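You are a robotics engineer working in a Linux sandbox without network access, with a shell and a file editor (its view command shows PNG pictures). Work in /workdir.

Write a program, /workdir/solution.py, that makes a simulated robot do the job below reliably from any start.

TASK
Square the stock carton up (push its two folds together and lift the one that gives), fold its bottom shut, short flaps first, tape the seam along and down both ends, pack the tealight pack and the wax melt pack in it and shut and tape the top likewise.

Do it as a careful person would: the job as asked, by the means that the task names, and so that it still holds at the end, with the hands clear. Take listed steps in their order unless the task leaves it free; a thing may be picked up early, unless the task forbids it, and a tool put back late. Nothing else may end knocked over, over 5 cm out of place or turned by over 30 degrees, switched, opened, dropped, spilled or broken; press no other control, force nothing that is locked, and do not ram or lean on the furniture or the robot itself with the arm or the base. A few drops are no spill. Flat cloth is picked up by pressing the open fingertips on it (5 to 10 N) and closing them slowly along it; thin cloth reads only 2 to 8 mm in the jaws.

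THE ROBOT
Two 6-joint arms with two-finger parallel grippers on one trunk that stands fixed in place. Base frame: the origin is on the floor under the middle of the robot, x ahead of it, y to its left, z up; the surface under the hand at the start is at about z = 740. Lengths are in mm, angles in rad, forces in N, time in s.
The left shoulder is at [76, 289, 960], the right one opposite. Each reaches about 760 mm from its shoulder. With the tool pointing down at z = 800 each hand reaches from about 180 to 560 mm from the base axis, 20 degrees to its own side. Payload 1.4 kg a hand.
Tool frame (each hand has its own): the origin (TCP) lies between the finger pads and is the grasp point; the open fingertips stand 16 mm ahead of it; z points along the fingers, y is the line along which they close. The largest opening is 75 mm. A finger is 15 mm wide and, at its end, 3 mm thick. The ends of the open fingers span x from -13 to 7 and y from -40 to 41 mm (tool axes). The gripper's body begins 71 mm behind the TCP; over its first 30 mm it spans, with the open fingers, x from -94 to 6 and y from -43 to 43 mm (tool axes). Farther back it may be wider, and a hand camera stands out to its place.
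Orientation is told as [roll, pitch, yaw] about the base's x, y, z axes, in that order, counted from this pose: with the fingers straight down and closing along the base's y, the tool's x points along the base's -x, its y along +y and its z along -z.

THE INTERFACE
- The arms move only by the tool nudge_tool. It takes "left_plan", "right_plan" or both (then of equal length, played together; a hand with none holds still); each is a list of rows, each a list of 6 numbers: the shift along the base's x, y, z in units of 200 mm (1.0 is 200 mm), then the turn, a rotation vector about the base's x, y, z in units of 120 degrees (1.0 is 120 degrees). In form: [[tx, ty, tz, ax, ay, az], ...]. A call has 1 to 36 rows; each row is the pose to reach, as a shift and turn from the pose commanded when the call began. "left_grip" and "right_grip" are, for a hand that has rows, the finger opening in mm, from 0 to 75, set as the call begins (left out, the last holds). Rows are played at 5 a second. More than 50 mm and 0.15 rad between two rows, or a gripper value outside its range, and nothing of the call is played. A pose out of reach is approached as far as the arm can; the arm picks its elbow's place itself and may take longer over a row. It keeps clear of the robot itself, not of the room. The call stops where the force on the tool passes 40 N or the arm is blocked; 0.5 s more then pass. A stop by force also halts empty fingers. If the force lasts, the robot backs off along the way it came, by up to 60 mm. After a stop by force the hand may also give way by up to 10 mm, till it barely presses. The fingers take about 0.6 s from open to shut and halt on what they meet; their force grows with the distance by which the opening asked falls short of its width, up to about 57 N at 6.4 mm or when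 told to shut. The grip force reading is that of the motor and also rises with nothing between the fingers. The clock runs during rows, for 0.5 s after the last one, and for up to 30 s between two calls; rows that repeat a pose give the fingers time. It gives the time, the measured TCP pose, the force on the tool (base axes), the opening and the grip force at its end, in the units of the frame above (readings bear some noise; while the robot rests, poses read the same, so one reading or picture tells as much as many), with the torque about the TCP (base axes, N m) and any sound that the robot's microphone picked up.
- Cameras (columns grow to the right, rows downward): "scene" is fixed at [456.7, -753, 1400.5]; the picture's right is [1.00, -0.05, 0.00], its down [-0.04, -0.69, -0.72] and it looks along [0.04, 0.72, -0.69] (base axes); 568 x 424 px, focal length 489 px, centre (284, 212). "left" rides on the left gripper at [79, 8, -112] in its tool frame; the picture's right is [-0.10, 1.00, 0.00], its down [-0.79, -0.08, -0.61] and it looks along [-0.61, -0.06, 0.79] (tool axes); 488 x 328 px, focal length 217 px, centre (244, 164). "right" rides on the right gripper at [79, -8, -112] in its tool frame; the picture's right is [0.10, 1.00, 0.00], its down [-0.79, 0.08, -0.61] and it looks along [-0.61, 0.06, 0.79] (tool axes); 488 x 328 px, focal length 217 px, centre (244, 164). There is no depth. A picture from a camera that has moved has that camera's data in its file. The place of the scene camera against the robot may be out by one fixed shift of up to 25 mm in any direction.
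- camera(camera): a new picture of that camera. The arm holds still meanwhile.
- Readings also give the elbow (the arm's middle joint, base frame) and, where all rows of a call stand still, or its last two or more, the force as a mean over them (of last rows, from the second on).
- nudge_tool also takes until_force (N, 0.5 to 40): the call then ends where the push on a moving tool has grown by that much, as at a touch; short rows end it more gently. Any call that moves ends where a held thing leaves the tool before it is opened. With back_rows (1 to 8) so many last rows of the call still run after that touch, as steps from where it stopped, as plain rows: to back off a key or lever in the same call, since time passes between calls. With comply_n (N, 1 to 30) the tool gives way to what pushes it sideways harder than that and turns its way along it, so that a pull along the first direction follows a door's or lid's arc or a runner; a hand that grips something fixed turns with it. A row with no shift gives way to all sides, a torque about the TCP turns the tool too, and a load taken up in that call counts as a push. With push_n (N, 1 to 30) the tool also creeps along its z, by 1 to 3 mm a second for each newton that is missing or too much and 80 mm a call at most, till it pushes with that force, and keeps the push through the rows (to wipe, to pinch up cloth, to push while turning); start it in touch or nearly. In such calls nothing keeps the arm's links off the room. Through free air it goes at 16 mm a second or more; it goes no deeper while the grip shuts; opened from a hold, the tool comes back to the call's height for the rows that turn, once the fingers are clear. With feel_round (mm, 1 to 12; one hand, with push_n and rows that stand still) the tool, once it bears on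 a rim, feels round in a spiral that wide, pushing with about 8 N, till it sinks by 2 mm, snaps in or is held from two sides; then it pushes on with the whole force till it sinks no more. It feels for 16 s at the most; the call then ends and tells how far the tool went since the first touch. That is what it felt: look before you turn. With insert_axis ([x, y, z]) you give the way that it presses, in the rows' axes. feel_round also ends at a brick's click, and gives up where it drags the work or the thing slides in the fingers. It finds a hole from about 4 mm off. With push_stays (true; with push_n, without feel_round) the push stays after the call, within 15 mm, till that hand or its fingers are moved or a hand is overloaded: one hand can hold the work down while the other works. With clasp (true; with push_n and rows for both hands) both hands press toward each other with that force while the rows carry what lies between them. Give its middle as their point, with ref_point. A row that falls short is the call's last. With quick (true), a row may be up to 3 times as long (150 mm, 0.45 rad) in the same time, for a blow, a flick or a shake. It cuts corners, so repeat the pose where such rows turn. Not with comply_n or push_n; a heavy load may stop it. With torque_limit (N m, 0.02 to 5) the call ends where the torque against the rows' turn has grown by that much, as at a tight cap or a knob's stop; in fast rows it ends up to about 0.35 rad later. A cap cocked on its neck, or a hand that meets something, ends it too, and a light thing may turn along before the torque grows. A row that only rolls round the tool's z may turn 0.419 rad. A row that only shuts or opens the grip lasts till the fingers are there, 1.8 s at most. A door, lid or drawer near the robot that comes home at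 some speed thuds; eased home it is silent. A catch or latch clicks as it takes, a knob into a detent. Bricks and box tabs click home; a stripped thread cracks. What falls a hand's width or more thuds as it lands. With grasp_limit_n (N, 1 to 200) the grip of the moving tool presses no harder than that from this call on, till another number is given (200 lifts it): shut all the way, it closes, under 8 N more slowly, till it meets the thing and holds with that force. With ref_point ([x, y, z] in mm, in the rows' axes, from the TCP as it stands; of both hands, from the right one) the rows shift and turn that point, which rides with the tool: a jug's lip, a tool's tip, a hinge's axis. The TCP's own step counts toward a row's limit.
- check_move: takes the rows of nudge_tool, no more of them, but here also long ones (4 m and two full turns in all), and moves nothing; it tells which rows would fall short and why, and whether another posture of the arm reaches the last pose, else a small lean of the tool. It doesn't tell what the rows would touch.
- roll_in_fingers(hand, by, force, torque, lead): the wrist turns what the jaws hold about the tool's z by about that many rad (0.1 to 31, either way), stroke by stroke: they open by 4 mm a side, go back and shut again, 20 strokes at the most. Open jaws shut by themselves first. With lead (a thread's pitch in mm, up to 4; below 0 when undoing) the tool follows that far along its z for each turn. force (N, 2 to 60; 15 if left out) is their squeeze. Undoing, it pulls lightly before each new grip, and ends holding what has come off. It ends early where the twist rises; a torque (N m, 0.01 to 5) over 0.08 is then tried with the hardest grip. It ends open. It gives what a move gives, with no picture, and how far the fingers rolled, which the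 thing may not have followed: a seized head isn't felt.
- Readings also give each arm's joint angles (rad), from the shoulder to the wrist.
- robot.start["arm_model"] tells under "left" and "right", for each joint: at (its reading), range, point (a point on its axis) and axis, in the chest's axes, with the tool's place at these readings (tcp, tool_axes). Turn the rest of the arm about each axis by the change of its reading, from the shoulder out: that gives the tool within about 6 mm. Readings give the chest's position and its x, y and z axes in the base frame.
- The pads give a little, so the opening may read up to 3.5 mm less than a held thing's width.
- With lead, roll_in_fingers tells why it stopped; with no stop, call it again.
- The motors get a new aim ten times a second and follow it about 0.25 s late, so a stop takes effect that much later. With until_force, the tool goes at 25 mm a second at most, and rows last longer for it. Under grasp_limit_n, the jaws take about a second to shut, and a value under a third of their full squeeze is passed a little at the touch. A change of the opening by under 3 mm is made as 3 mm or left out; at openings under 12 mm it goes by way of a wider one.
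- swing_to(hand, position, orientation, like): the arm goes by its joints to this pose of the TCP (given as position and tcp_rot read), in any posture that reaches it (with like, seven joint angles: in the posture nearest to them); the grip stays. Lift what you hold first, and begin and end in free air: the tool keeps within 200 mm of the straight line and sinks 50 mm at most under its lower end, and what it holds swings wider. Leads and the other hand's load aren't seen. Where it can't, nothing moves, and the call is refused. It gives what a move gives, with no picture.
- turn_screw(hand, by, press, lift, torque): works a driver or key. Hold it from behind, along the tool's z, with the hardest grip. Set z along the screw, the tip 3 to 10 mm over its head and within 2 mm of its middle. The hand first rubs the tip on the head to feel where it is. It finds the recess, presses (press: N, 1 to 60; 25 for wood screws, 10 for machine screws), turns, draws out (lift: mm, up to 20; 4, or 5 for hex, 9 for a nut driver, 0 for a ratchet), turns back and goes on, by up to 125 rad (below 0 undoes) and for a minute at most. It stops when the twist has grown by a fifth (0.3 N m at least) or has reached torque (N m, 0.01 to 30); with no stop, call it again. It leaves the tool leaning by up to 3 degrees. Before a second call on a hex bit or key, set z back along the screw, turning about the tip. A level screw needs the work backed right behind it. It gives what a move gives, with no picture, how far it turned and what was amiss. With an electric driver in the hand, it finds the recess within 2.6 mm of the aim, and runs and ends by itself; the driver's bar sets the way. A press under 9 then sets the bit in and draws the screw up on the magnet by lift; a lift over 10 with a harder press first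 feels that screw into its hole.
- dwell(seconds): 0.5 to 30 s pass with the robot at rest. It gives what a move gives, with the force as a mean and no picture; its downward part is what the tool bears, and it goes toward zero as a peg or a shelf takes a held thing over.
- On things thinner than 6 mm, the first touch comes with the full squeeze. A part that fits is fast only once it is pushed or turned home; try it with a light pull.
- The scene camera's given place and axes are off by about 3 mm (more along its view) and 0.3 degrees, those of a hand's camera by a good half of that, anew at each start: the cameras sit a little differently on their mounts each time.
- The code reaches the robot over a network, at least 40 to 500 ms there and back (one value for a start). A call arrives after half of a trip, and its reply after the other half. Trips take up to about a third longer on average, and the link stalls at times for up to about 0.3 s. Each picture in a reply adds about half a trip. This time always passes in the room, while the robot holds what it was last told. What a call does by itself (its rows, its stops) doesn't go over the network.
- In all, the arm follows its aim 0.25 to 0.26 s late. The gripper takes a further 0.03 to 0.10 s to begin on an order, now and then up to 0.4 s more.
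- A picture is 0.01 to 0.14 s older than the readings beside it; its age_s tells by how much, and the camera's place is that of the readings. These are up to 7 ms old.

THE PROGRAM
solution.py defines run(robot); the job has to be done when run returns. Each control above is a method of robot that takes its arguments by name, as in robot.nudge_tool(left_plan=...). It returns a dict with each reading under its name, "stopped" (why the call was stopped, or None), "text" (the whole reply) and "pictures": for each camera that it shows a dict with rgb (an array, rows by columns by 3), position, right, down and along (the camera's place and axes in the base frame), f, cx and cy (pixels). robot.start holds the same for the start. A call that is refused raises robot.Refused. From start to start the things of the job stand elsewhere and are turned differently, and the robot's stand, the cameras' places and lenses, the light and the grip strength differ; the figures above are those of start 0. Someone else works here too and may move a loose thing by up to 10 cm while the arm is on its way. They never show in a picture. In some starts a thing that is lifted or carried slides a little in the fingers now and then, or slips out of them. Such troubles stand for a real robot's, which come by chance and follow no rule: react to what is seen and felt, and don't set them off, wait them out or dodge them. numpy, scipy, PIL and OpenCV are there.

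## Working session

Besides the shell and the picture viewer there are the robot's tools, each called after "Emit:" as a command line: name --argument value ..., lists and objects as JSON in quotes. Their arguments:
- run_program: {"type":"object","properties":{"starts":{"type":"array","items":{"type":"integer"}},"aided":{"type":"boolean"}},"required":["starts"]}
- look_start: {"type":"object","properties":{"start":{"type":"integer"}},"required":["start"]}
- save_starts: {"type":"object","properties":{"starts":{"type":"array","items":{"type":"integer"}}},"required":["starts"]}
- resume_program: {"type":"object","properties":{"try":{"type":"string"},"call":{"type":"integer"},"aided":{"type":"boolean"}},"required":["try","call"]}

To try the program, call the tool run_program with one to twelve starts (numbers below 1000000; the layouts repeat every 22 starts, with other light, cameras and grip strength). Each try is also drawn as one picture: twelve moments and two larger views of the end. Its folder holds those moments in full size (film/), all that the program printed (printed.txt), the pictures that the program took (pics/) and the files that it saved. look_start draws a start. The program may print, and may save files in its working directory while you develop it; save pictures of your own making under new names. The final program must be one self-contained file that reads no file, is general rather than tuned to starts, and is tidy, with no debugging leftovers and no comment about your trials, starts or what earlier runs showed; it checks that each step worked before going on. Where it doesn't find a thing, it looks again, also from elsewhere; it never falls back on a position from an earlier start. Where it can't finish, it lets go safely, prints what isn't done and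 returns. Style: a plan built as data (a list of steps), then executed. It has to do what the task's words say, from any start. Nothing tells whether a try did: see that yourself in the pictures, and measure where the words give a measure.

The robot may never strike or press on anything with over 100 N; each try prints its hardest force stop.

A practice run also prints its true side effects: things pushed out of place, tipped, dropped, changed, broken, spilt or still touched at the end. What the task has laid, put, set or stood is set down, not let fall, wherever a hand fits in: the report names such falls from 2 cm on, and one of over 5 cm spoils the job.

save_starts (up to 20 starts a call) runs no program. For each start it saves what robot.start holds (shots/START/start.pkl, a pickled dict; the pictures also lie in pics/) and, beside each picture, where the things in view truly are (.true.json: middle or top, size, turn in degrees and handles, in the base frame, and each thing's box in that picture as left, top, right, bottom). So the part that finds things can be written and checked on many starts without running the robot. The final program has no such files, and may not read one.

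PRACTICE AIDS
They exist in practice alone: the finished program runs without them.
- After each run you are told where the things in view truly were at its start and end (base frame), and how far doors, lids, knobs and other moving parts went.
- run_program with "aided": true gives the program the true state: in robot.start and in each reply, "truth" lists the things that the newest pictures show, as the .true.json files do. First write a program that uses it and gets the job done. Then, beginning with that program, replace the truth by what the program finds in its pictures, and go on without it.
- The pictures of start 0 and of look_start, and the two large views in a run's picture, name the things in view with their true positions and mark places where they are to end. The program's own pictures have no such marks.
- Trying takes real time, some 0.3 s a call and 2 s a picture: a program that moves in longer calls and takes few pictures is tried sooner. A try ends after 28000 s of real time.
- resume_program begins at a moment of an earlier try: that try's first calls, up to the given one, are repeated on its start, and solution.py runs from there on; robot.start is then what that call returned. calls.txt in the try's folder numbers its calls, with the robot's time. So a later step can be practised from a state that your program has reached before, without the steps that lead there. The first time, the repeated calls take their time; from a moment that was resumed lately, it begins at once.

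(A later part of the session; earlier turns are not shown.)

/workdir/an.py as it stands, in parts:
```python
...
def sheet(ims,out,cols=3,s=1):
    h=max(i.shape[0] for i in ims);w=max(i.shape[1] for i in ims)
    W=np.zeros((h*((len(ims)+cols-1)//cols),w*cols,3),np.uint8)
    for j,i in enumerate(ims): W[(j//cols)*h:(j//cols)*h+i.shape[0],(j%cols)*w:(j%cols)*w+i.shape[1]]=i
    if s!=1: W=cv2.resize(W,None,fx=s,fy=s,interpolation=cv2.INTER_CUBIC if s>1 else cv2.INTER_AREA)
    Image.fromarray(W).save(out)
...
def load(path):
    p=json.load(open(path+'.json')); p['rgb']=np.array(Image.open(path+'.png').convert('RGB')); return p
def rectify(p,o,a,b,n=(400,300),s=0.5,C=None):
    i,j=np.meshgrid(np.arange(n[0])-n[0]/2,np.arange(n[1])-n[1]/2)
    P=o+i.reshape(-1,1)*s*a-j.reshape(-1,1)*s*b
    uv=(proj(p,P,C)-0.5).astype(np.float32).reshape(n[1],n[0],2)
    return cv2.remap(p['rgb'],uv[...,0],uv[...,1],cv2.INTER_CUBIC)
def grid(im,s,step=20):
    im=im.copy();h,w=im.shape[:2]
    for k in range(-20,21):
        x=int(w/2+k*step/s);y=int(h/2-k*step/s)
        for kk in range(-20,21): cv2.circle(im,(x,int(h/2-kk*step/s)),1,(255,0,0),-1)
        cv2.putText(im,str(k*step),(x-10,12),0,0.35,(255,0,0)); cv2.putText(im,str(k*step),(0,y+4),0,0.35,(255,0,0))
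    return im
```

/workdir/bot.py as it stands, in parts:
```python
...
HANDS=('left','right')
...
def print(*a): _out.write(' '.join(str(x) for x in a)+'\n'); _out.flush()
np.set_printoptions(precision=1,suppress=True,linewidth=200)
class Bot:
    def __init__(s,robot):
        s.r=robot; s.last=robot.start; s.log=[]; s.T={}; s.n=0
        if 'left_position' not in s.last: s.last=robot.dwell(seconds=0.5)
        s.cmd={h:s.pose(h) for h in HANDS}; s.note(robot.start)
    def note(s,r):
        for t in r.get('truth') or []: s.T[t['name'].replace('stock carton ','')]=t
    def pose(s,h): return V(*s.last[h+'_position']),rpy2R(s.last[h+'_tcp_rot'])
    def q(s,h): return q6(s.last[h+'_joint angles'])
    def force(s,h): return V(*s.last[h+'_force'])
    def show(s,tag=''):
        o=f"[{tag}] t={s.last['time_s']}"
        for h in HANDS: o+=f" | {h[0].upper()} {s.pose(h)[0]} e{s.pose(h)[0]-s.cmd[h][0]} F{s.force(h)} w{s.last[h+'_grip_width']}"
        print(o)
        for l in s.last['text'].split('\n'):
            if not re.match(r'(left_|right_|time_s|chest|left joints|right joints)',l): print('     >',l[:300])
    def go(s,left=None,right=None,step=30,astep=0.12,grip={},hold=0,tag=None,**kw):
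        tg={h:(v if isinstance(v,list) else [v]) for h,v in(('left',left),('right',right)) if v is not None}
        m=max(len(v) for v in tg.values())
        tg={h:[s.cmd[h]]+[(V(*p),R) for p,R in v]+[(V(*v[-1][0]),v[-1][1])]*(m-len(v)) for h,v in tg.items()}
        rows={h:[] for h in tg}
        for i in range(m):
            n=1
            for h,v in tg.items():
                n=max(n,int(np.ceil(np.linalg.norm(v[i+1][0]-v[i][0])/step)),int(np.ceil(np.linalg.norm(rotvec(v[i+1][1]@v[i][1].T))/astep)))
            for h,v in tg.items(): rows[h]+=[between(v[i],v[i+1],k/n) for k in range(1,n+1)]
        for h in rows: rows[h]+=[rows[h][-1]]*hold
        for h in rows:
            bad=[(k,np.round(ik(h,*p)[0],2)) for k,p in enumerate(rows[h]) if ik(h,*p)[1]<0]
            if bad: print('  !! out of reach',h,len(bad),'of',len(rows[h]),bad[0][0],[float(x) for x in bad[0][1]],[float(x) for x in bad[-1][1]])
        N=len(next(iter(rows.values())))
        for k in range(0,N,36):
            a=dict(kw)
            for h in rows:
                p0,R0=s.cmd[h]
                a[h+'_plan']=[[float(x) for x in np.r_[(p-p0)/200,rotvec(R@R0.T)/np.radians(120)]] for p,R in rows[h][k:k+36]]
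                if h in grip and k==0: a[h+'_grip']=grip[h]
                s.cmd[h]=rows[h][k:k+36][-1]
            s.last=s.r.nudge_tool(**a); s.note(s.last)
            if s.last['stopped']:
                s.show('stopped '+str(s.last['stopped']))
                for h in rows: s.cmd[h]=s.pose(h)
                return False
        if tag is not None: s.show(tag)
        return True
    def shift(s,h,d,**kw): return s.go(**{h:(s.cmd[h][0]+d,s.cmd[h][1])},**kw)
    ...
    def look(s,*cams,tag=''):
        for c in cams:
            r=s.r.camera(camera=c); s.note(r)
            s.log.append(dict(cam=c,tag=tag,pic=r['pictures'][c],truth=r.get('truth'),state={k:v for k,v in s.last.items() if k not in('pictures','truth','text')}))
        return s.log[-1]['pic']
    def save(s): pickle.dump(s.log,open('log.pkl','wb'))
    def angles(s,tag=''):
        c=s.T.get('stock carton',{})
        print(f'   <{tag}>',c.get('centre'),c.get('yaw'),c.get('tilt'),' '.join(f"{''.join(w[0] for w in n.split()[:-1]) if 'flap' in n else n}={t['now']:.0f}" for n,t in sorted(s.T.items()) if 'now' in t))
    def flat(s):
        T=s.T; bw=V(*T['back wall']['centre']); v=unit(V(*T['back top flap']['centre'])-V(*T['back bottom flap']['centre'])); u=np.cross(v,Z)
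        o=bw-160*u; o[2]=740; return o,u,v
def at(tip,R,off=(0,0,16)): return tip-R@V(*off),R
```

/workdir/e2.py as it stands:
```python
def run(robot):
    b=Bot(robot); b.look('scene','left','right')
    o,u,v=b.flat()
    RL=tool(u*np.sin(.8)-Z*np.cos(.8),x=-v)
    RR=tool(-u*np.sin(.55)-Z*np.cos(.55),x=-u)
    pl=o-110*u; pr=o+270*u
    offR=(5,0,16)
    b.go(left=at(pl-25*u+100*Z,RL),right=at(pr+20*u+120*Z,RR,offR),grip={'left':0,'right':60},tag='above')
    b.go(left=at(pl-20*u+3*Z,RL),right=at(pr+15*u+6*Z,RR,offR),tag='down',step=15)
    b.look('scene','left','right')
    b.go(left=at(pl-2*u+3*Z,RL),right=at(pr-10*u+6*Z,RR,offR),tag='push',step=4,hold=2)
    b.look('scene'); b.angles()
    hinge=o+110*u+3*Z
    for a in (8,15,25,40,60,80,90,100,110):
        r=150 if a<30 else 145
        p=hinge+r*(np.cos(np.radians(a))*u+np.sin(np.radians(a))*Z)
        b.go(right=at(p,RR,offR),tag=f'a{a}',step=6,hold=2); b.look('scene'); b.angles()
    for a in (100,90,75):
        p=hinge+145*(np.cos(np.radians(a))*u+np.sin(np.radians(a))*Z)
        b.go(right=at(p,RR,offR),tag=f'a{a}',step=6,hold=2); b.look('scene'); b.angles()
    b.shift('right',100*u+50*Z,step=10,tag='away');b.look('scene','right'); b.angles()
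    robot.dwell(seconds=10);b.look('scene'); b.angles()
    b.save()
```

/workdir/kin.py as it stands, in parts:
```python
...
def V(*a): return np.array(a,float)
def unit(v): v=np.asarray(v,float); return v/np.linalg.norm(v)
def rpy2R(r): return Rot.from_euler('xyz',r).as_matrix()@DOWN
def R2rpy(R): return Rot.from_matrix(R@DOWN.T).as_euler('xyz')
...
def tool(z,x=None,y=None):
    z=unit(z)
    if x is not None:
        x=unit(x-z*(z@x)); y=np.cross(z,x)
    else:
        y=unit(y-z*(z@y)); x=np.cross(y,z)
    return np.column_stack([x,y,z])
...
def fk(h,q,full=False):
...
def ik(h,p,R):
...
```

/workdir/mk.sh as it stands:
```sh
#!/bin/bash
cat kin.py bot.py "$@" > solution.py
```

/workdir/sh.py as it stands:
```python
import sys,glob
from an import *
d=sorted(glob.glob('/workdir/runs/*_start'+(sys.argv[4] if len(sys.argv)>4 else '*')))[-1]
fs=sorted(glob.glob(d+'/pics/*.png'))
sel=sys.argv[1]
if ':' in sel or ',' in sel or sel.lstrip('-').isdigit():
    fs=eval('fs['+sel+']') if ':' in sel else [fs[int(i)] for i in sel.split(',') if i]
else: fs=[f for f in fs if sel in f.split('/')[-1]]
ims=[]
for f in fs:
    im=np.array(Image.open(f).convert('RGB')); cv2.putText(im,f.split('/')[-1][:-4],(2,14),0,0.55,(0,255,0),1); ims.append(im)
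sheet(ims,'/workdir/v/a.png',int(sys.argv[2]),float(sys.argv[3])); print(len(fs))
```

View /workdir/v/a.png

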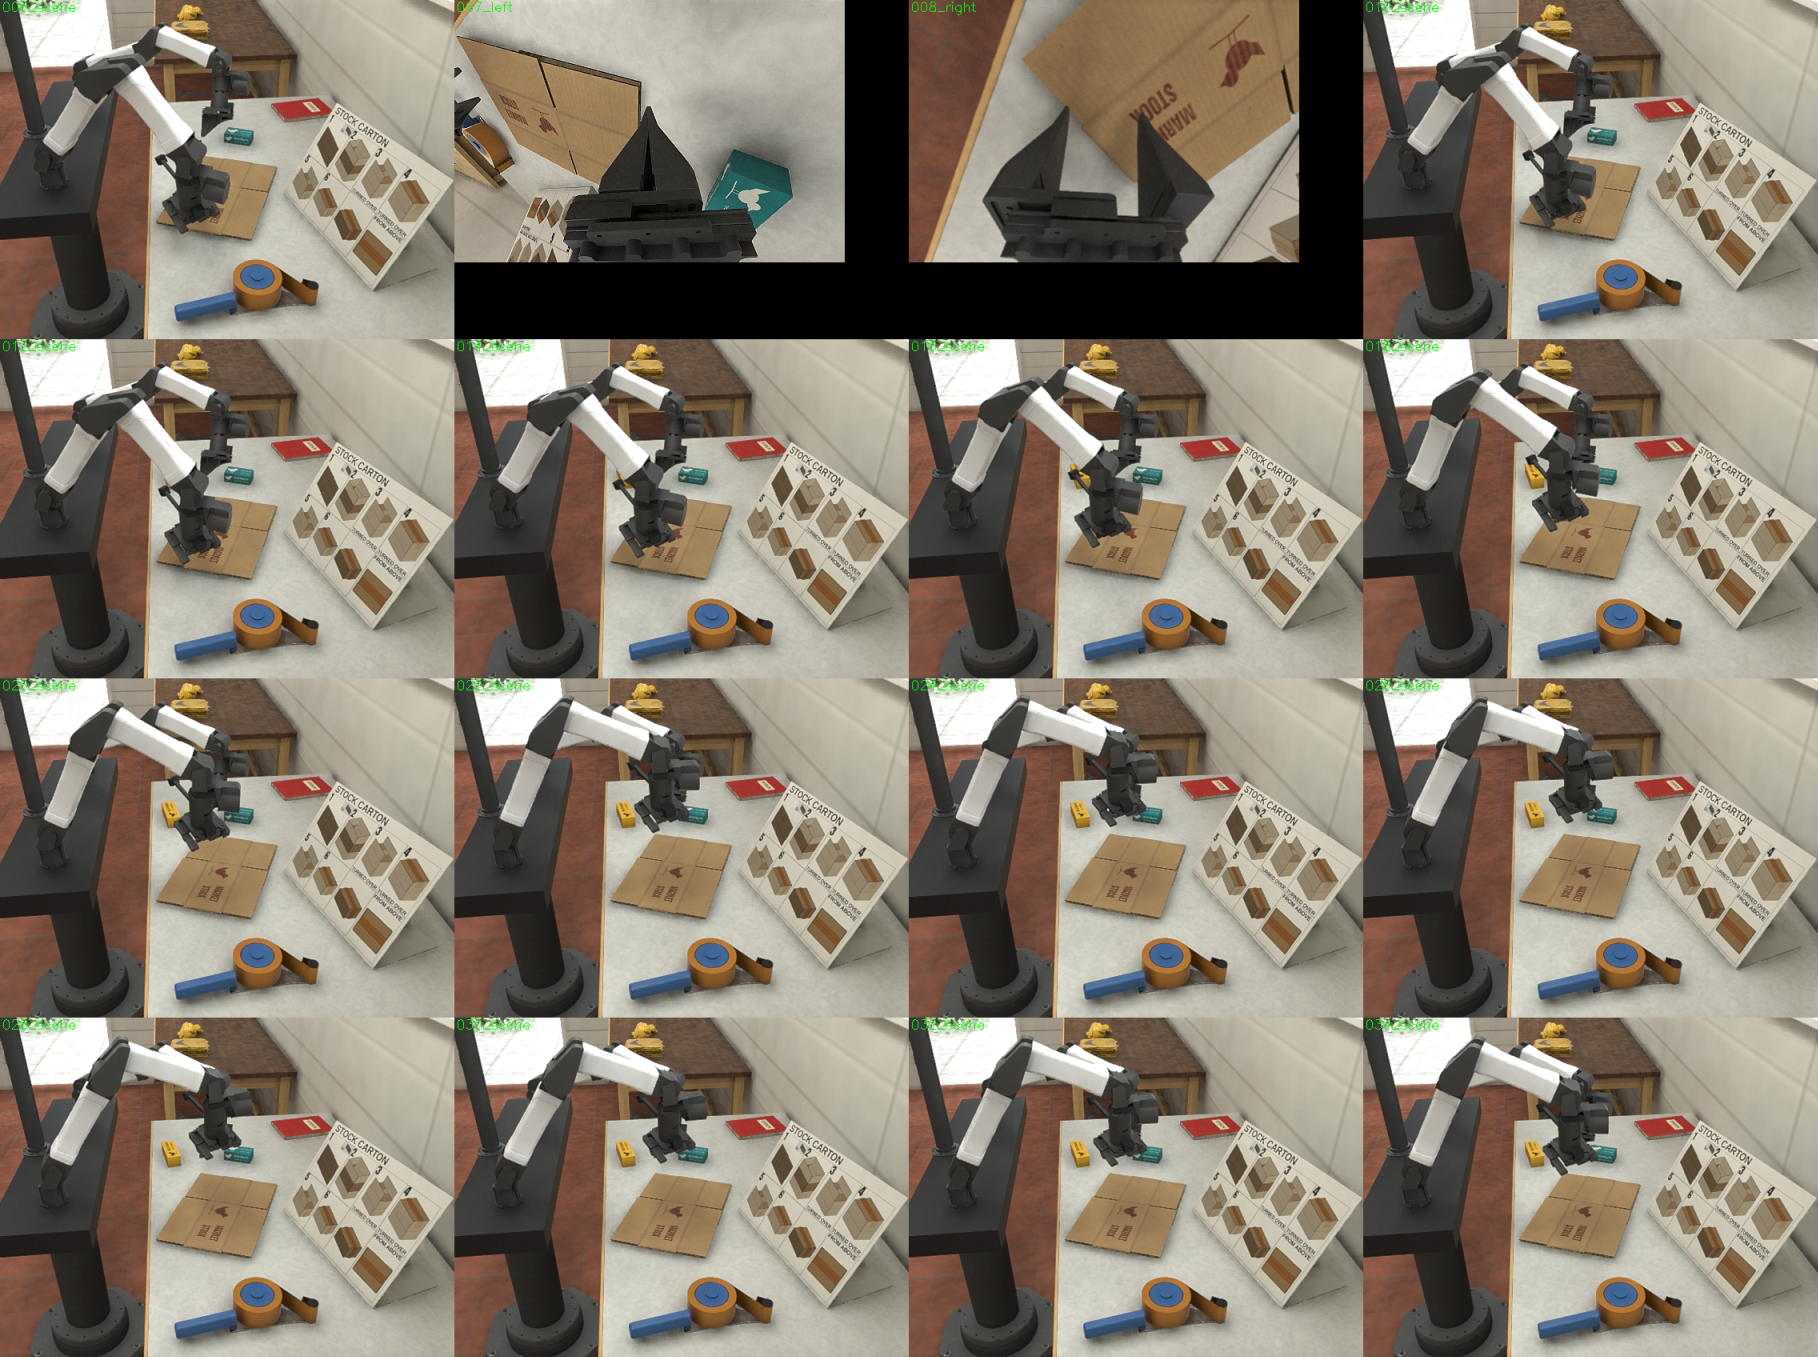

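```bash
cd /workdir; cat > dry.py <<'E'
import sys,os,pickle,json,runpy,glob
from kin import *
class Fake:
    class Refused(Exception): pass
    def __init__(s,i):
        if i.isdigit():
            s.start=pickle.load(open(f'/workdir/shots/{int(i)%22}/start.pkl','rb'))
            s.start['truth']=[t for c in ('scene','left','right') for t in json.load(open(f'/workdir/shots/{int(i)%22}/pics/000_{c}.true.json'))['things']]
        else:
            log=pickle.load(open(i+'/log.pkl','rb')); k=int(sys.argv[2]) if len(sys.argv)>2 else -1
            s.start=dict(log[k]['state'],truth=[t for e in log[:k]+[log[k]] for t in e['truth']],text='',pictures={c:log[k]['pic'] for c in('scene','left','right')})
        s.s=dict(s.start)
    def nudge_tool(s,**a):
        s.s=dict(s.s)
        for h in('left','right'):
            if h+'_plan' in a:
                r=V(*a[h+'_plan'][-1]); p=V(*s.s[h+'_position'])+r[:3]*200; R=Rot.from_rotvec(r[3:]*np.radians(120)).as_matrix()@rpy2R(s.s[h+'_tcp_rot'])
                s.s[h+'_position']=list(p); s.s[h+'_tcp_rot']=list(R2rpy(R)); s.s[h+'_joint angles']=list(np.insert(ik(h,p,R)[0],2,0))
        return s.s
    def swing_to(s,hand,position,orientation,**k):
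        s.s=dict(s.s); s.s[hand+'_position']=position; s.s[hand+'_tcp_rot']=orientation; return s.s
    def camera(s,camera): return dict(s.start,truth=s.start['truth'])
    def dwell(s,seconds): return s.s
os.makedirs('/tmp/dry',exist_ok=True); f=Fake(sys.argv[1]); os.chdir('/tmp/dry')
try: runpy.run_path('/workdir/solution.py')['run'](f)
finally:
    for l in open('out.txt'):
        if '!!' in l: print(l.rstrip())
print('dry ok')
E
python3 - <<'E'
s=open('/workdir/bot.py').read()
s=s.replace("print('  !! out of reach',h,","print('  !! out of reach',tag,h,")
s=s.replace("""            if s.last['stopped']:
""","""            if 'out of reach' in s.last['text']:
                s.show('REACH'); s.save(); raise RuntimeError('reach')
            if s.last['stopped']:
""")
s=s.replace('''o+=f" | {h[0].upper()} {s.pose(h)[0]} e{s.pose(h)[0]-s.cmd[h][0]} F{s.force(h)} w{s.last[h+'_grip_width']}"''','''
            if h in s.moved: o+=f" | {h[0].upper()} {I(s.pose(h)[0])} e{I(s.pose(h)[0]-s.cmd[h][0])} F{I(s.force(h))} w{s.last[h+'_grip_width']:.0f}"''')
s=s.replace("s.n=0","s.moved=HANDS").replace("        m=max(len(v)","        s.moved=list(tg)\n        m=max(len(v)")
s=s.replace("class Bot:","def I(v): return '('+','.join('%.0f'%x for x in v)+')'\nclass Bot:")
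s=s.replace("""c.get('tilt'),' '.join(f"{''.join(w[0] for w in n.split()[:-1]) if 'flap' in n else n}={t['now']:.0f}" for n,t in sorted(s.T.items()) if 'now' in t))""","""c.get('tilt'),' '.join(f"{''.join(w[0] for w in n.replace(' flap','').split())}={t['now']:.0f}" for n,t in sorted(s.T.items()) if 'now' in t and n in s.fresh))""")
s=s.replace("""        for t in r.get('truth') or []: s.T""","""        s.fresh=[t['name'].replace('stock carton ','') for t in r.get('truth') or []]
        for t in r.get('truth') or []: s.T""")
open('/workdir/bot.py','w').write(s)
E
./mk.sh e2.py; python3 dry.py 16
```

```text
  !! out of reach above right 2 of 16 14 [-0.3, 1.08, 0.77, 1.58, 1.14, 0.9] [-0.33, 1.24, 0.52, 1.69, 1.11, 0.95]
  !! out of reach down right 2 of 8 0 [-0.33, 1.23, 0.59, 1.63, 1.11, 0.95] [-0.33, 1.23, 0.65, 1.57, 1.11, 0.95]
  !! out of reach away right 5 of 12 7 [-0.19, 0.91, 0.91, 1.56, 1.07, 1.1] [-0.25, 1.05, 0.59, 1.78, 1.09, 1.03]
dry ok
```

```bash
cd /workdir; python3 - <<'E'
from an import *
ims=[]
for i,h,sg in ((0,'right',-1),(12,'left',1),(10,'right',1)):
    s=pickle.load(open(f'shots/{i}/start.pkl','rb')); p=s['pictures']['scene']
    ims.append(grid(rectify(p,V(*s[h+'_position'])+V(0,sg*(38 if i!=12 else 0),100),X,Z,(600,700),0.5),0.5))
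sheet(ims,'v/a.png',3)
E
```

```text
(no output)
```

View /workdir/v/a.png

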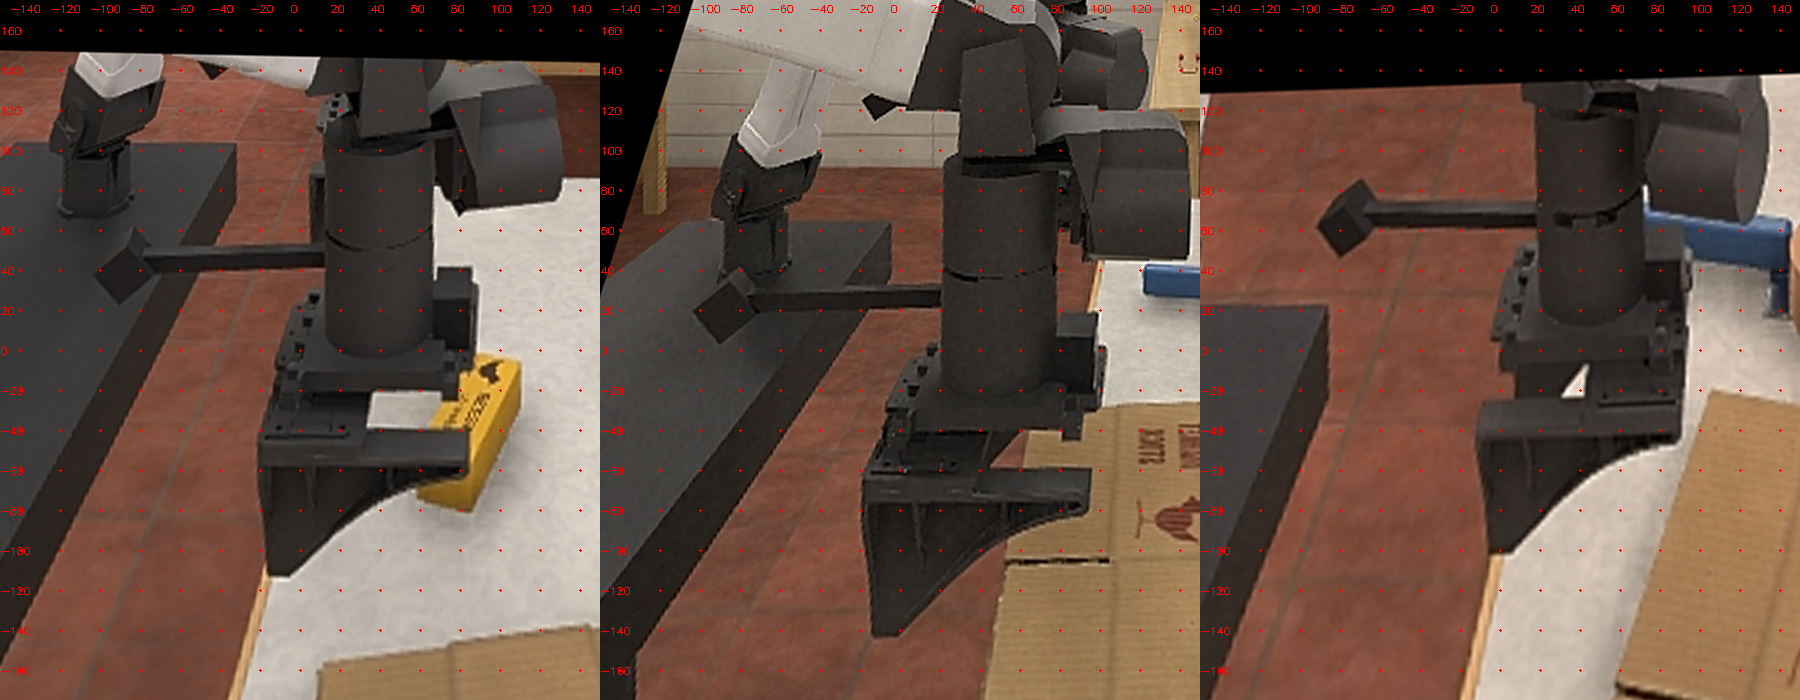

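```bash
cd /workdir
cat > e2.py <<'E'
def run(robot):
    b=Bot(robot); b.look('scene','left','right')
    o,u,v=b.flat()
    RL=tool(u+0.1*v-Z,x=-v)
    RR=tool(-0.65*u+0.6*v-Z,x=-v)
    pl=o-110*u; pr=o+270*u
    b.go(left=at(pl-25*u+100*Z,RL),right=at(pr+20*u+100*Z,RR),grip={'left':0,'right':0},tag='above')
    b.go(left=at(pl-20*u+3*Z,RL),right=at(pr+15*u+5*Z,RR),tag='down',step=15)
    b.look('scene','left','right')
    b.go(left=at(pl-2*u+3*Z,RL),right=at(pr-10*u+5*Z,RR),tag='push',step=4,hold=2)
    b.look('scene'); b.angles()
    hinge=o+110*u+3*Z
    for a in (8,15,25,40,60,80,90,100,110):
        r=150 if a<30 else 140
        p=hinge+r*(np.cos(np.radians(a))*u+np.sin(np.radians(a))*Z)
        b.go(right=at(p,RR),tag=f'a{a}',step=6,hold=2); b.look('scene'); b.angles()
    for a in (100,90,75):
        p=hinge+140*(np.cos(np.radians(a))*u+np.sin(np.radians(a))*Z)
        b.go(right=at(p,RR),tag=f'a{a}',step=6,hold=2); b.look('scene'); b.angles()
    b.shift('right',100*u,step=10,tag='away');b.look('scene','right'); b.angles()
    robot.dwell(seconds=10);b.look('scene'); b.angles()
    b.save()
E
./mk.sh e2.py; python3 dry.py 16
```

```text
dry ok
```

Emit:
run_program --starts '[16]' --aided true

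```text
start 16: the program ran to its end; ended at 54 s after 39 calls; force stops 0; side effects: none; picture: runs/006_start16/film.png
truly, at the start (base frame, mm): stock carton middle [437.0, -45.0, 742.0], turned -77.0 degrees; tealight pack middle [560.0, 274.0, 760.0], turned -148.0 degrees; stock carton inside top [394.0, -54.0, 823.0], turned -77.0 degrees; wax melt pack middle [542.0, 145.0, 758.0], turned 109.0 degrees; stock carton left bottom flap middle [346.0, -34.0, 748.0], turned to 0.0 degrees (shut 90.0, open 0.0); stock carton front bottom flap middle [348.0, -65.0, 742.0], turned to 0.0 degrees (shut 90.0, open 0.0); stock carton back bottom flap middle [384.0, -221.0, 751.0], turned to 0.0 degrees (shut 90.0, open 0.0); stock carton left wall middle [431.0, -15.0, 748.0], turned to 2.0 degrees (shut 90.0, open 0.0); stock carton right bottom flap middle [394.0, -249.0, 745.0], turned to -0.0 degrees (shut 90.0, open 0.0); stock carton back wall middle [473.0, -201.0, 751.0], turned to 178.0 degrees (shut 90.0, open 0.0); stock carton right wall middle [479.0, -230.0, 745.0], turned to 2.0 degrees (shut 90.0, open 0.0); stock carton left top flap middle [516.0, 4.0, 748.0], turned to 0.0 degrees (shut 90.0, open 0.0); stock carton front top flap middle [527.0, -25.0, 742.0], turned to 0.0 degrees (shut 90.0, open 0.0); stock carton back top flap middle [562.0, -181.0, 751.0], turned to 0.0 degrees (shut 90.0, open 0.0); stock carton right top flap middle [565.0, -211.0, 745.0], turned to -0.0 degrees (shut 90.0, open 0.0)
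truly, at the end (base frame, mm): stock carton middle [435.0, -32.0, 742.0], turned -77.0 degrees; tealight pack middle [559.0, 286.0, 760.0], turned -158.0 degrees; stock carton inside top [391.0, -42.0, 824.0], turned -77.0 degrees; wax melt pack middle [533.0, 195.0, 758.0], turned 94.0 degrees; stock carton left wall middle [428.0, -3.0, 748.0], turned to 2.0 degrees (shut 90.0, open 0.0); stock carton left bottom flap middle [343.0, -22.0, 748.0], turned to 0.2 degrees (shut 90.0, open 0.0); stock carton left top flap middle [513.0, 17.0, 749.0], turned to -0.7 degrees (shut 90.0, open 0.0); stock carton front bottom flap middle [346.0, -52.0, 742.0], turned to -0.0 degrees (shut 90.0, open 0.0); stock carton front top flap middle [524.0, -12.0, 742.0], turned to 0.8 degrees (shut 90.0, open 0.0); stock carton right wall middle [477.0, -218.0, 745.0], turned to 2.0 degrees (shut 90.0, open 0.0); stock carton back wall middle [470.0, -188.0, 751.0], turned to 178.0 degrees (shut 90.0, open 0.0); stock carton right bottom flap middle [391.0, -237.0, 745.0], turned to 0.1 degrees (shut 90.0, open 0.0); stock carton right top flap middle [562.0, -198.0, 745.0], turned to 0.4 degrees (shut 90.0, open 0.0); stock carton back bottom flap middle [381.0, -208.0, 751.0], turned to 0.2 degrees (shut 90.0, open 0.0); stock carton back top flap middle [559.0, -168.0, 752.0], turned to -0.4 degrees (shut 90.0, open 0.0); blue tape gun middle [502.0, -491.0, 769.0], turned 10.0 degrees
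truly, parts that move: stock carton left bottom flap turns from 90 (shut) to 0 (open) degrees: 0 at the start, 0 to 0.2 on the way, 0.2 at the end; stock carton front bottom flap turns from 90 (shut) to 0 (open) degrees: 0 at the start, 0 to 0 on the way, -0 at the end; stock carton back bottom flap turns from 90 (shut) to 0 (open) degrees: 0 at the start, 0 to 0.2 on the way, 0.2 at the end; stock carton left wall turns from 90 (shut) to 0 (open) degrees: 2 at the start, 2 to 2.1 on the way, 2 at the end; stock carton right bottom flap turns from 90 (shut) to 0 (open) degrees: -0 at the start, -0 to 0.1 on the way, 0.1 at the end; stock carton back wall turns from 90 (shut) to 0 (open) degrees: 178 at the start, 178 to 178 on the way, 178 at the end; stock carton right wall turns from 90 (shut) to 0 (open) degrees: 2 at the start, 2 to 2 on the way, 2 at the end; stock carton left top flap turns from 90 (shut) to 0 (open) degrees: 0 at the start, -0.7 to 0.2 on the way, -0.7 at the end
```

```bash
cd /workdir; ./last.sh; python3 sh.py 6,7,8,9,10,12,14,16,18,21,22,23 4 0.7
```

```text
/workdir/runs/006_start16
[above] t=4.6 | L (407,100,856) e(3,3,4) F(-0,1,3) w0 | R (494,-336,855) e(-2,1,3) F(-8,5,-0) w0
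[down] t=6.6 | L (409,94,758) e(3,1,4) F(0,1,3) w0 | R (497,-336,763) e(2,-3,6) F(0,-1,2) w0
[push] t=9.8 | L (407,77,757) e(-2,2,2) F(-3,2,1) w0 | R (494,-317,759) e(4,-9,2) F(6,-5,1) w0
   <> [437.0, -45.0, 742.0] -77.0 0 bb=0 bt=0 bw=178 fb=0 lb=0 lt=0 lw=2 rb=-0 rw=2
[a8] t=12.0 | R (489,-311,769) e(-1,-4,-7) F(3,-1,-2) w0
   <> [435.0, -38.0, 744.0] -78.0 1 bb=0 bt=0 bw=178 fb=0 lb=0 lt=0 lw=2 rb=-0 rw=2
[a15] t=14.1 | R (491,-309,788) e(2,-6,-6) F(4,-2,-2) w0
   <> [436.0, -37.0, 750.0] -78.0 4 bb=0 bt=0 bw=178 fb=0 lb=0 lt=0 lw=2 rb=-0 rw=2
[a25] t=16.4 | R (492,-306,812) e(5,-11,-7) F(3,-4,-2) w0
   <> [437.0, -36.0, 757.0] -77.0 8 bb=0 bt=0 bw=178 fb=0 lb=0 lt=0 lw=2 rb=-0 rw=2
[a40] t=19.1 | R (496,-295,841) e(16,-29,-4) F(5,-7,0) w0
   <> [438.0, -34.0, 765.0] -76.0 12 bb=0 bt=0 bw=178 fb=-0 lb=0 lt=0 lw=2 rb=-0 rw=2
[a60] t=22.2 | R (504,-276,880) e(32,-47,4) F(6,-11,3) w0
   <> [441.0, -27.0, 777.0] -74.0 19 bb=0 bt=0 bw=178 fb=-0 lb=0 lt=0 lw=2 rb=-0 rw=2
[a80] t=25.4 | R (521,-248,913) e(59,-63,20) F(6,-13,4) w0
   <> [446.0, -17.0, 786.0] -70.0 24 bb=0 bt=0 bw=178 fb=-0 lb=0 lt=0 lw=2 rb=-0 rw=2
[a90] t=27.7 | R (531,-234,925) e(74,-73,30) F(8,-16,6) w0
   <> [448.0, -12.0, 790.0] -67.0 26 bb=0 bt=0 bw=178 fb=-0 lb=0 lt=0 lw=2 rb=-0 rw=2
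[a100] t=30.0 | R (542,-217,936) e(91,-80,44) F(10,-17,8) w0
   <> [452.0, -6.0, 794.0] -64.0 28 bb=0 bt=0 bw=178 fb=-0 lb=0 lt=0 lw=2 rb=-0 rw=2
[a110] t=32.3 | R (556,-197,949) e(109,-83,63) F(10,-18,9) w0
   <> [455.0, 1.0, 798.0] -60.0 31 bb=0 bt=0 bw=178 fb=-0 lb=0 lt=0 lw=2 rb=-0 rw=2
[a100] t=34.6 | R (552,-202,950) e(100,-64,57) F(7,-12,7) w0
   <> [454.0, 1.0, 798.0] -61.0 31 bb=0 bt=0 bw=178 fb=-0 lb=0 lt=0 lw=2 rb=-0 rw=2
[a90] t=37.0 | R (536,-220,937) e(80,-59,42) F(2,-10,6) w0
   <> [448.0, -4.0, 794.0] -65.0 28 bb=0 bt=0 bw=178 fb=-0 lb=0 lt=0 lw=2 rb=-0 rw=2
[a75] t=39.7 | R (518,-245,910) e(53,-48,20) F(-0,-8,3) w0
   <> [442.0, -11.0, 786.0] -70.0 24 bb=0 bt=0 bw=178 fb=-0 lb=0 lt=0 lw=2 rb=-0 rw=2
[away] t=42.6 | R (485,-294,891) e(-1,0,1) F(-4,2,-1) w0
   <> [435.0, -32.0, 742.0] -77.0 0 bb=0 bt=-0 bw=178 fb=-0 ft=1 lb=0 lt=-1 lw=2 rb=0 rt=0 rw=2
   <> [435.0, -32.0, 742.0] -77.0 0 bb=0 bt=-0 bw=178 fb=-0 ft=1 lb=0 lt=-1 lw=2 rb=0 rt=0 rw=2
12
```

View /workdir/v/a.png

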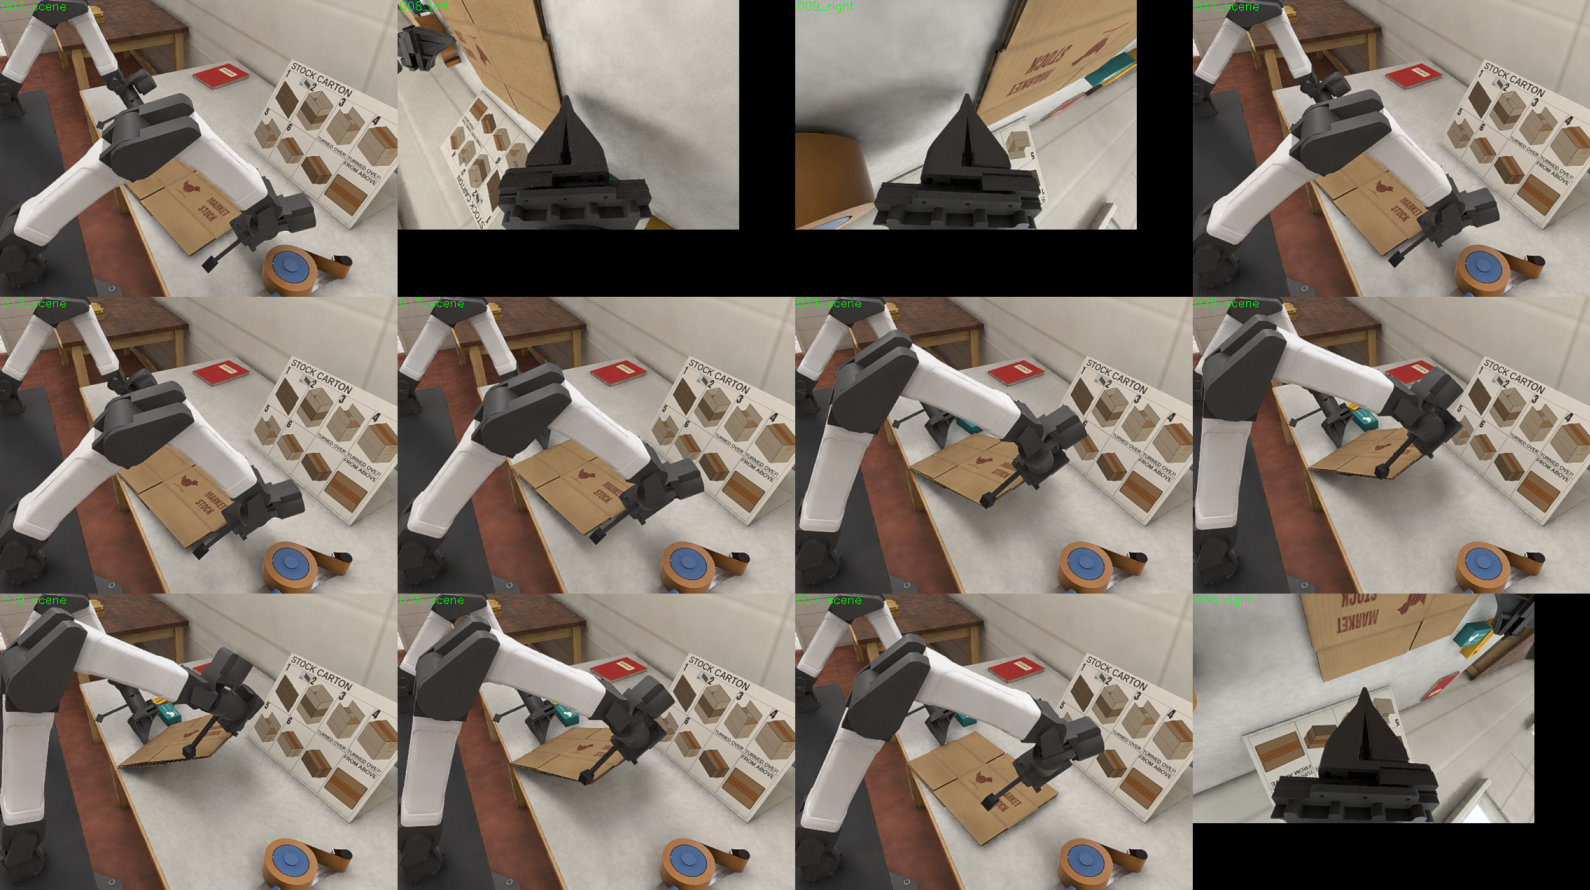

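```bash
cd /workdir; cat >> kin.py <<'E'
KJ=V(80,80,80,10,10,10)
def jac(h,q):
    p,R,P,A=fk(h,q,True)
    return np.array([np.r_[np.cross(a,p-o)/1000,a] for o,a in zip(P,A)]).T
def loaded(h,pose,F,T=(0,0,0)):
    q,_=ik(h,*pose)
    return fk(h,q+jac(h,q).T@np.r_[F,T]/KJ)
E
python3 - <<'E'
s=open('/workdir/bot.py').read()
s=s.replace("dict(cam=c,tag=tag,","dict(cam=c,tag=tag,cmd=dict(s.cmd),")
s=s.replace("{t['now']:.0f}","{t['now']:g}")
s=s.replace("def angles(s,tag=''):","def angles(s,only=''):").replace("<{tag}>","").replace("and n in s.fresh","and n in s.fresh and only in n")
open('/workdir/bot.py','w').write(s)
E
cat > e2.py <<'E'
def run(robot):
    b=Bot(robot); b.look('scene','left','right')
    o,u,v=b.flat()
    RL=tool(0.5*u+0.45*v-Z,x=-v)
    RR=tool(-0.4*u+0.45*v-Z,x=-v)
    pl=o-110*u; pr=o+270*u
    b.go(left=at(pl-25*u+100*Z,RL),right=at(pr+20*u+100*Z,RR),grip={'left':0,'right':0},tag='above')
    b.go(left=at(pl-15*u+0*Z,RL),right=at(pr+15*u+2*Z,RR),tag='down',step=15)
    for F in (3,8,13,18,23,28):
        b.go(left=loaded('left',at(pl-3*u+0*Z,RL),F*u),right=loaded('right',at(pr+3*u+4*Z,RR),-F*u),tag=f'F{F}',step=6,hold=2)
        b.look('scene'); b.angles('wall')
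    b.look('left','right')
    for z in (10,20,30,45):
        b.go(right=loaded('right',at(pr+3*u+z*Z,RR),-F*u),tag=f'z{z}',step=4,hold=2); b.look('scene'); b.angles('wall')
    b.look('left','right')
    b.save()
E
./mk.sh e2.py; python3 dry.py 9
```

```text
dry ok
```

Emit:
run_program --starts '[9]' --aided true

```text
start 9: the program ran to its end; ended at 27 s after 29 calls; force stops 0; side effects: wk carton is still touched; wk carton right is still touched; wk carton left is still touched; picture: runs/007_start9/film.png
truly, at the start (base frame, mm): stock carton middle [473.0, -70.0, 742.0], turned -90.0 degrees; tealight pack middle [422.0, 255.0, 760.0], turned 95.0 degrees; stock carton inside top [428.0, -70.0, 823.0], turned -90.0 degrees; wax melt pack middle [617.0, 223.0, 758.0], turned -167.0 degrees; blue tape gun middle [502.0, -491.0, 769.0], turned 10.0 degrees; stock carton back bottom flap middle [382.0, -230.0, 751.0], turned to 0.0 degrees (shut 90.0, open 0.0); stock carton back wall middle [473.0, -230.0, 751.0], turned to 178.0 degrees (shut 90.0, open 0.0); stock carton back top flap middle [564.0, -230.0, 751.0], turned to 0.0 degrees (shut 90.0, open 0.0)
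truly, at the end (base frame, mm): stock carton middle [480.0, -69.0, 752.0], turned -94.0 degrees; tealight pack middle [422.0, 255.0, 760.0], turned 95.0 degrees; wax melt pack middle [617.0, 223.0, 758.0], turned -167.0 degrees; stock carton left wall middle [482.0, -39.0, 756.0], turned to 2.0 degrees (shut 90.0, open 0.0); stock carton right wall middle [469.0, -258.0, 772.0], turned to 2.0 degrees (shut 90.0, open 0.0); stock carton left bottom flap middle [395.0, -33.0, 756.0], turned to 0.0 degrees (shut 90.0, open 0.0); stock carton back wall middle [471.0, -227.0, 776.0], turned to 177.9 degrees (shut 90.0, open 0.0); stock carton right bottom flap middle [381.0, -252.0, 772.0], turned to -0.0 degrees (shut 90.0, open 0.0); stock carton left top flap middle [570.0, -44.0, 756.0], turned to 0.0 degrees (shut 90.0, open 0.0); stock carton front bottom flap middle [389.0, -63.0, 752.0], turned to 0.0 degrees (shut 90.0, open 0.0); stock carton back bottom flap middle [379.0, -221.0, 776.0], turned to 0.0 degrees (shut 90.0, open 0.0); stock carton back top flap middle [562.0, -233.0, 777.0], turned to 0.0 degrees (shut 90.0, open 0.0); blue tape gun middle [502.0, -491.0, 769.0], turned 10.0 degrees; carton leaflet middle [867.0, -150.0, 873.0], turned -90.0 degrees
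truly, parts that move: stock carton back bottom flap turns from 90 (shut) to 0 (open) degrees: 0 at the start, 0 to 0 on the way, 0 at the end; stock carton back wall turns from 90 (shut) to 0 (open) degrees: 178 at the start, 177.9 to 178 on the way, 177.9 at the end; stock carton back top flap turns from 90 (shut) to 0 (open) degrees: 0 at the start, 0 to 0 on the way, 0 at the end; stock carton left wall turns from 90 (shut) to 0 (open) degrees: 2 at the start, 2 to 2 on the way, 2 at the end; stock carton left bottom flap turns from 90 (shut) to 0 (open) degrees: 0 at the start, 0 to 0 on the way, 0 at the end; stock carton left top flap turns from 90 (shut) to 0 (open) degrees: 0 at the start, 0 to 0 on the way, 0 at the end; stock carton front bottom flap turns from 90 (shut) to 0 (open) degrees: 0 at the start, 0 to 0 on the way, 0 at the end; stock carton front top flap turns from 90 (shut) to 0 (open) degrees: 0 at the start, 0 to 0 on the way, -0 at the end
```

```bash
cd /workdir; ./last.sh; python3 sh.py=-6: 2>/dev/null; python3 sh.py 11,12,13,17,18,19 3 0.9
```

```text
/workdir/runs/007_start9
[above] t=4.5 | L (462,75,856) e(-5,4,2) F(-7,3,1) w0 | R (464,-368,858) e(-2,-2,4) F(-3,2,3) w0
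[down] t=6.5 | L (470,63,759) e(3,1,6) F(0,2,2) w0 | R (470,-364,762) e(3,-3,7) F(1,-0,2) w0
[F3] t=8.5 | L (466,49,758) e(-1,14,-4) F(-4,5,3) w0 | R (466,-347,760) e(4,-14,1) F(1,-4,1) w0
    [474.0, -71.0, 742.0] -90.0 0 bw=178 lw=2
[F8] t=10.6 | L (468,47,759) e(2,38,-16) F(-5,10,3) w0 | R (466,-345,759) e(13,-37,-3) F(1,-10,0) w0
    [475.0, -71.0, 742.0] -90.0 0 bw=178 lw=2
[F13] t=12.8 | L (467,46,759) e(4,60,-31) F(-1,14,2) w0 | R (465,-343,759) e(20,-58,-8) F(1,-13,1) w0
    [481.0, -71.0, 742.0] -92.0 0 bw=178 lw=2
[F18] t=15.2 | L (466,44,760) e(9,81,-47) F(-4,18,2) w0 | R (464,-341,759) e(30,-79,-14) F(-1,-17,0) w0
    [482.0, -71.0, 742.0] -92.0 0 bw=178 lw=2
[F23] t=17.4 | L (466,42,760) e(16,101,-63) F(-2,22,2) w0 | R (464,-339,759) e(40,-98,-21) F(-1,-21,0) w0
    [482.0, -71.0, 742.0] -92.0 0 bw=178 lw=2
[F28] t=19.5 | L (464,41,761) e(24,120,-79) F(-1,27,1) w0 | R (464,-338,759) e(50,-116,-30) F(-5,-25,1) w0
    [481.0, -71.0, 742.0] -92.0 0 bw=178 lw=2
[z10] t=21.4 | R (462,-337,760) e(48,-115,-35) F(2,-28,-2) w0
    [481.0, -70.0, 742.0] -93.0 0 bw=178 lw=2 rw=2
[z20] t=23.1 | R (459,-336,768) e(44,-114,-37) F(-1,-26,-3) w0
    [481.0, -69.0, 744.0] -93.0 1 bw=178 lw=2 rw=2
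[z30] t=24.9 | R (458,-335,778) e(43,-113,-37) F(-1,-25,-2) w0
    [481.0, -69.0, 747.0] -93.0 3 bw=178 lw=2 rw=2
[z45] t=26.9 | R (457,-334,795) e(40,-112,-36) F(-1,-24,-1) w0
    [480.0, -69.0, 752.0] -94.0 5 bw=178 lw=2 rw=2
6
```

View /workdir/v/a.png

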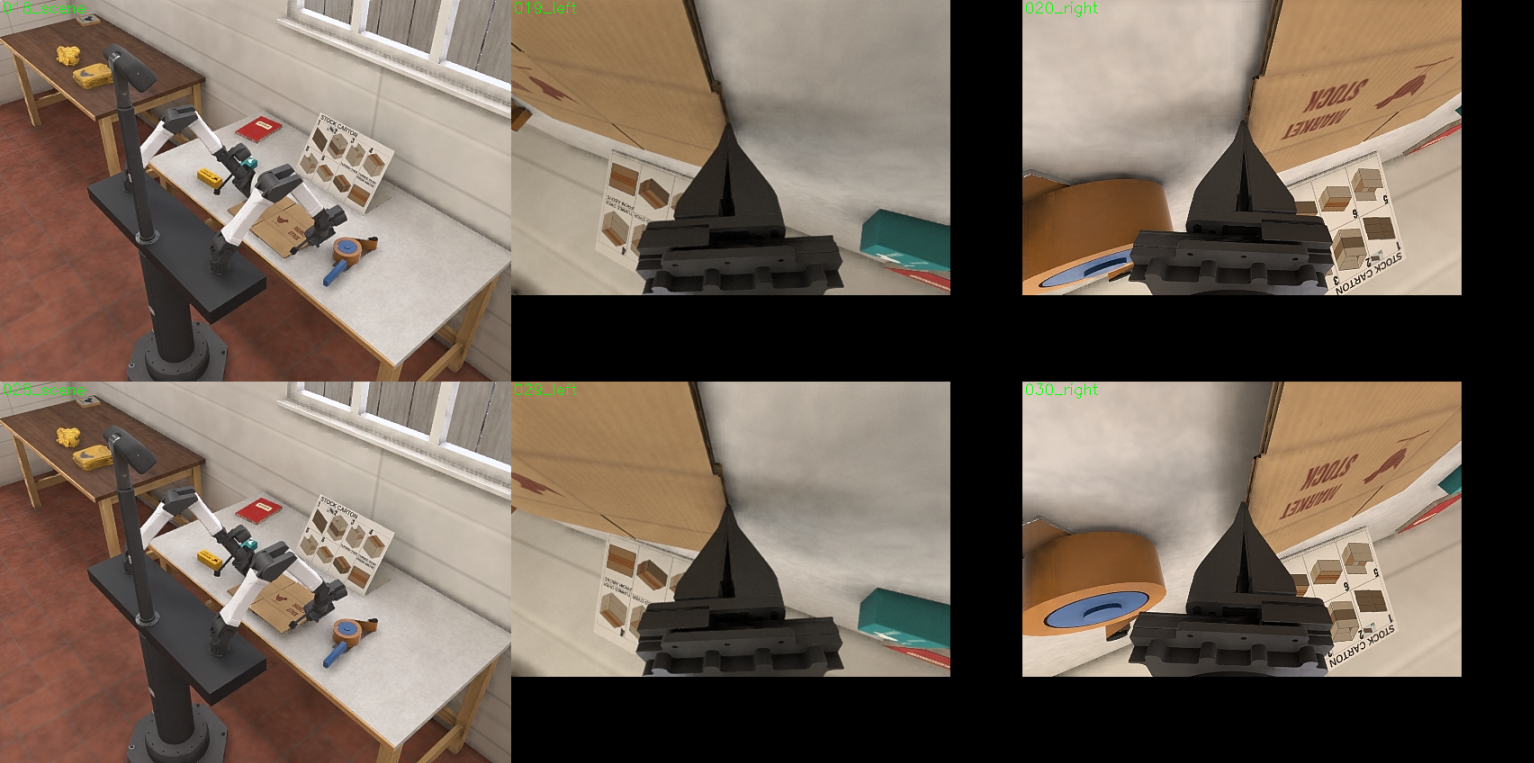

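```bash
cd /workdir
python3 - <<'E'
s=open('/workdir/bot.py').read()
s=s.replace("s.note(robot.start)\n","""s.note(robot.start); s.hist={}
        if resume:
            try:
                H=pickle.load(open(f'/workdir/runs/{resume}/hist.pkl','rb')); t=max(k for k in H if k<=s.last['time_s']+0.01); s.cmd=H[t][0]; s.mem=H[t][1]
            except Exception as e: print('no hist',e)
""").replace("def __init__(s,robot):","def __init__(s,robot,resume=None):\n        s.mem={}")
s=s.replace("""                for h in rows: s.cmd[h]=s.pose(h)
                return False
""","""                for h in rows: s.cmd[h]=s.pose(h)
                s.hist[s.last['time_s']]=(dict(s.cmd),dict(s.mem)); return False
            s.hist[s.last['time_s']]=(dict(s.cmd),dict(s.mem))
""")
s=s.replace("def save(s): ","def save(s): pickle.dump(s.hist,open('hist.pkl','wb')); ")
open('/workdir/bot.py','w').write(s)
E
cat > e2.py <<'E'
def run(robot):
    b=Bot(robot); b.look('scene','left','right')
    o,u,v=b.flat()
    RL=tool(0.9*u+0.15*v-Z,x=-v)
    RR=tool(-0.8*u+0.4*v-Z,x=-v)
    pl=o-110*u; pr=o+270*u
    b.go(left=at(pl-25*u+100*Z,RL),right=at(pr+20*u+100*Z,RR),grip={'left':0,'right':0},tag='above')
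    def push(zl,zr,F,tag):
        A=pl+zl*Z; B=pr+zr*Z; d=unit(B-A); B=A+380*d
        b.go(left=loaded('left',at(A,RL),F*d),right=loaded('right',at(B,RR),-F*d),tag=tag,step=10,hold=2)
        b.look('scene'); b.angles('wall')
    for zl,zr,side in ((-2,3,'l'),(-2,6,'r'),(-2,0,'r')):
        b.go(left=at(pl-12*u+zl*Z,RL),right=at(pr+12*u+zr*Z,RR),tag='down',step=15)
        push(zl,zr,5,'5'); push(zl,zr,20,'20'); push(zl,zr,32,'32')
        for z in (40,110):
            push(zl+z*(side=='l'),zr+z*(side=='r'),32,f'{side}{z}')
        b.look('left','right')
        push(zl,zr,32,'back'); push(zl,zr,3,'back')
        b.look('left','right'); o,u,v=b.flat(); pl=o-110*u; pr=o+270*u
    b.save()
E
./mk.sh e2.py; python3 dry.py 9
```

```text
dry ok
```

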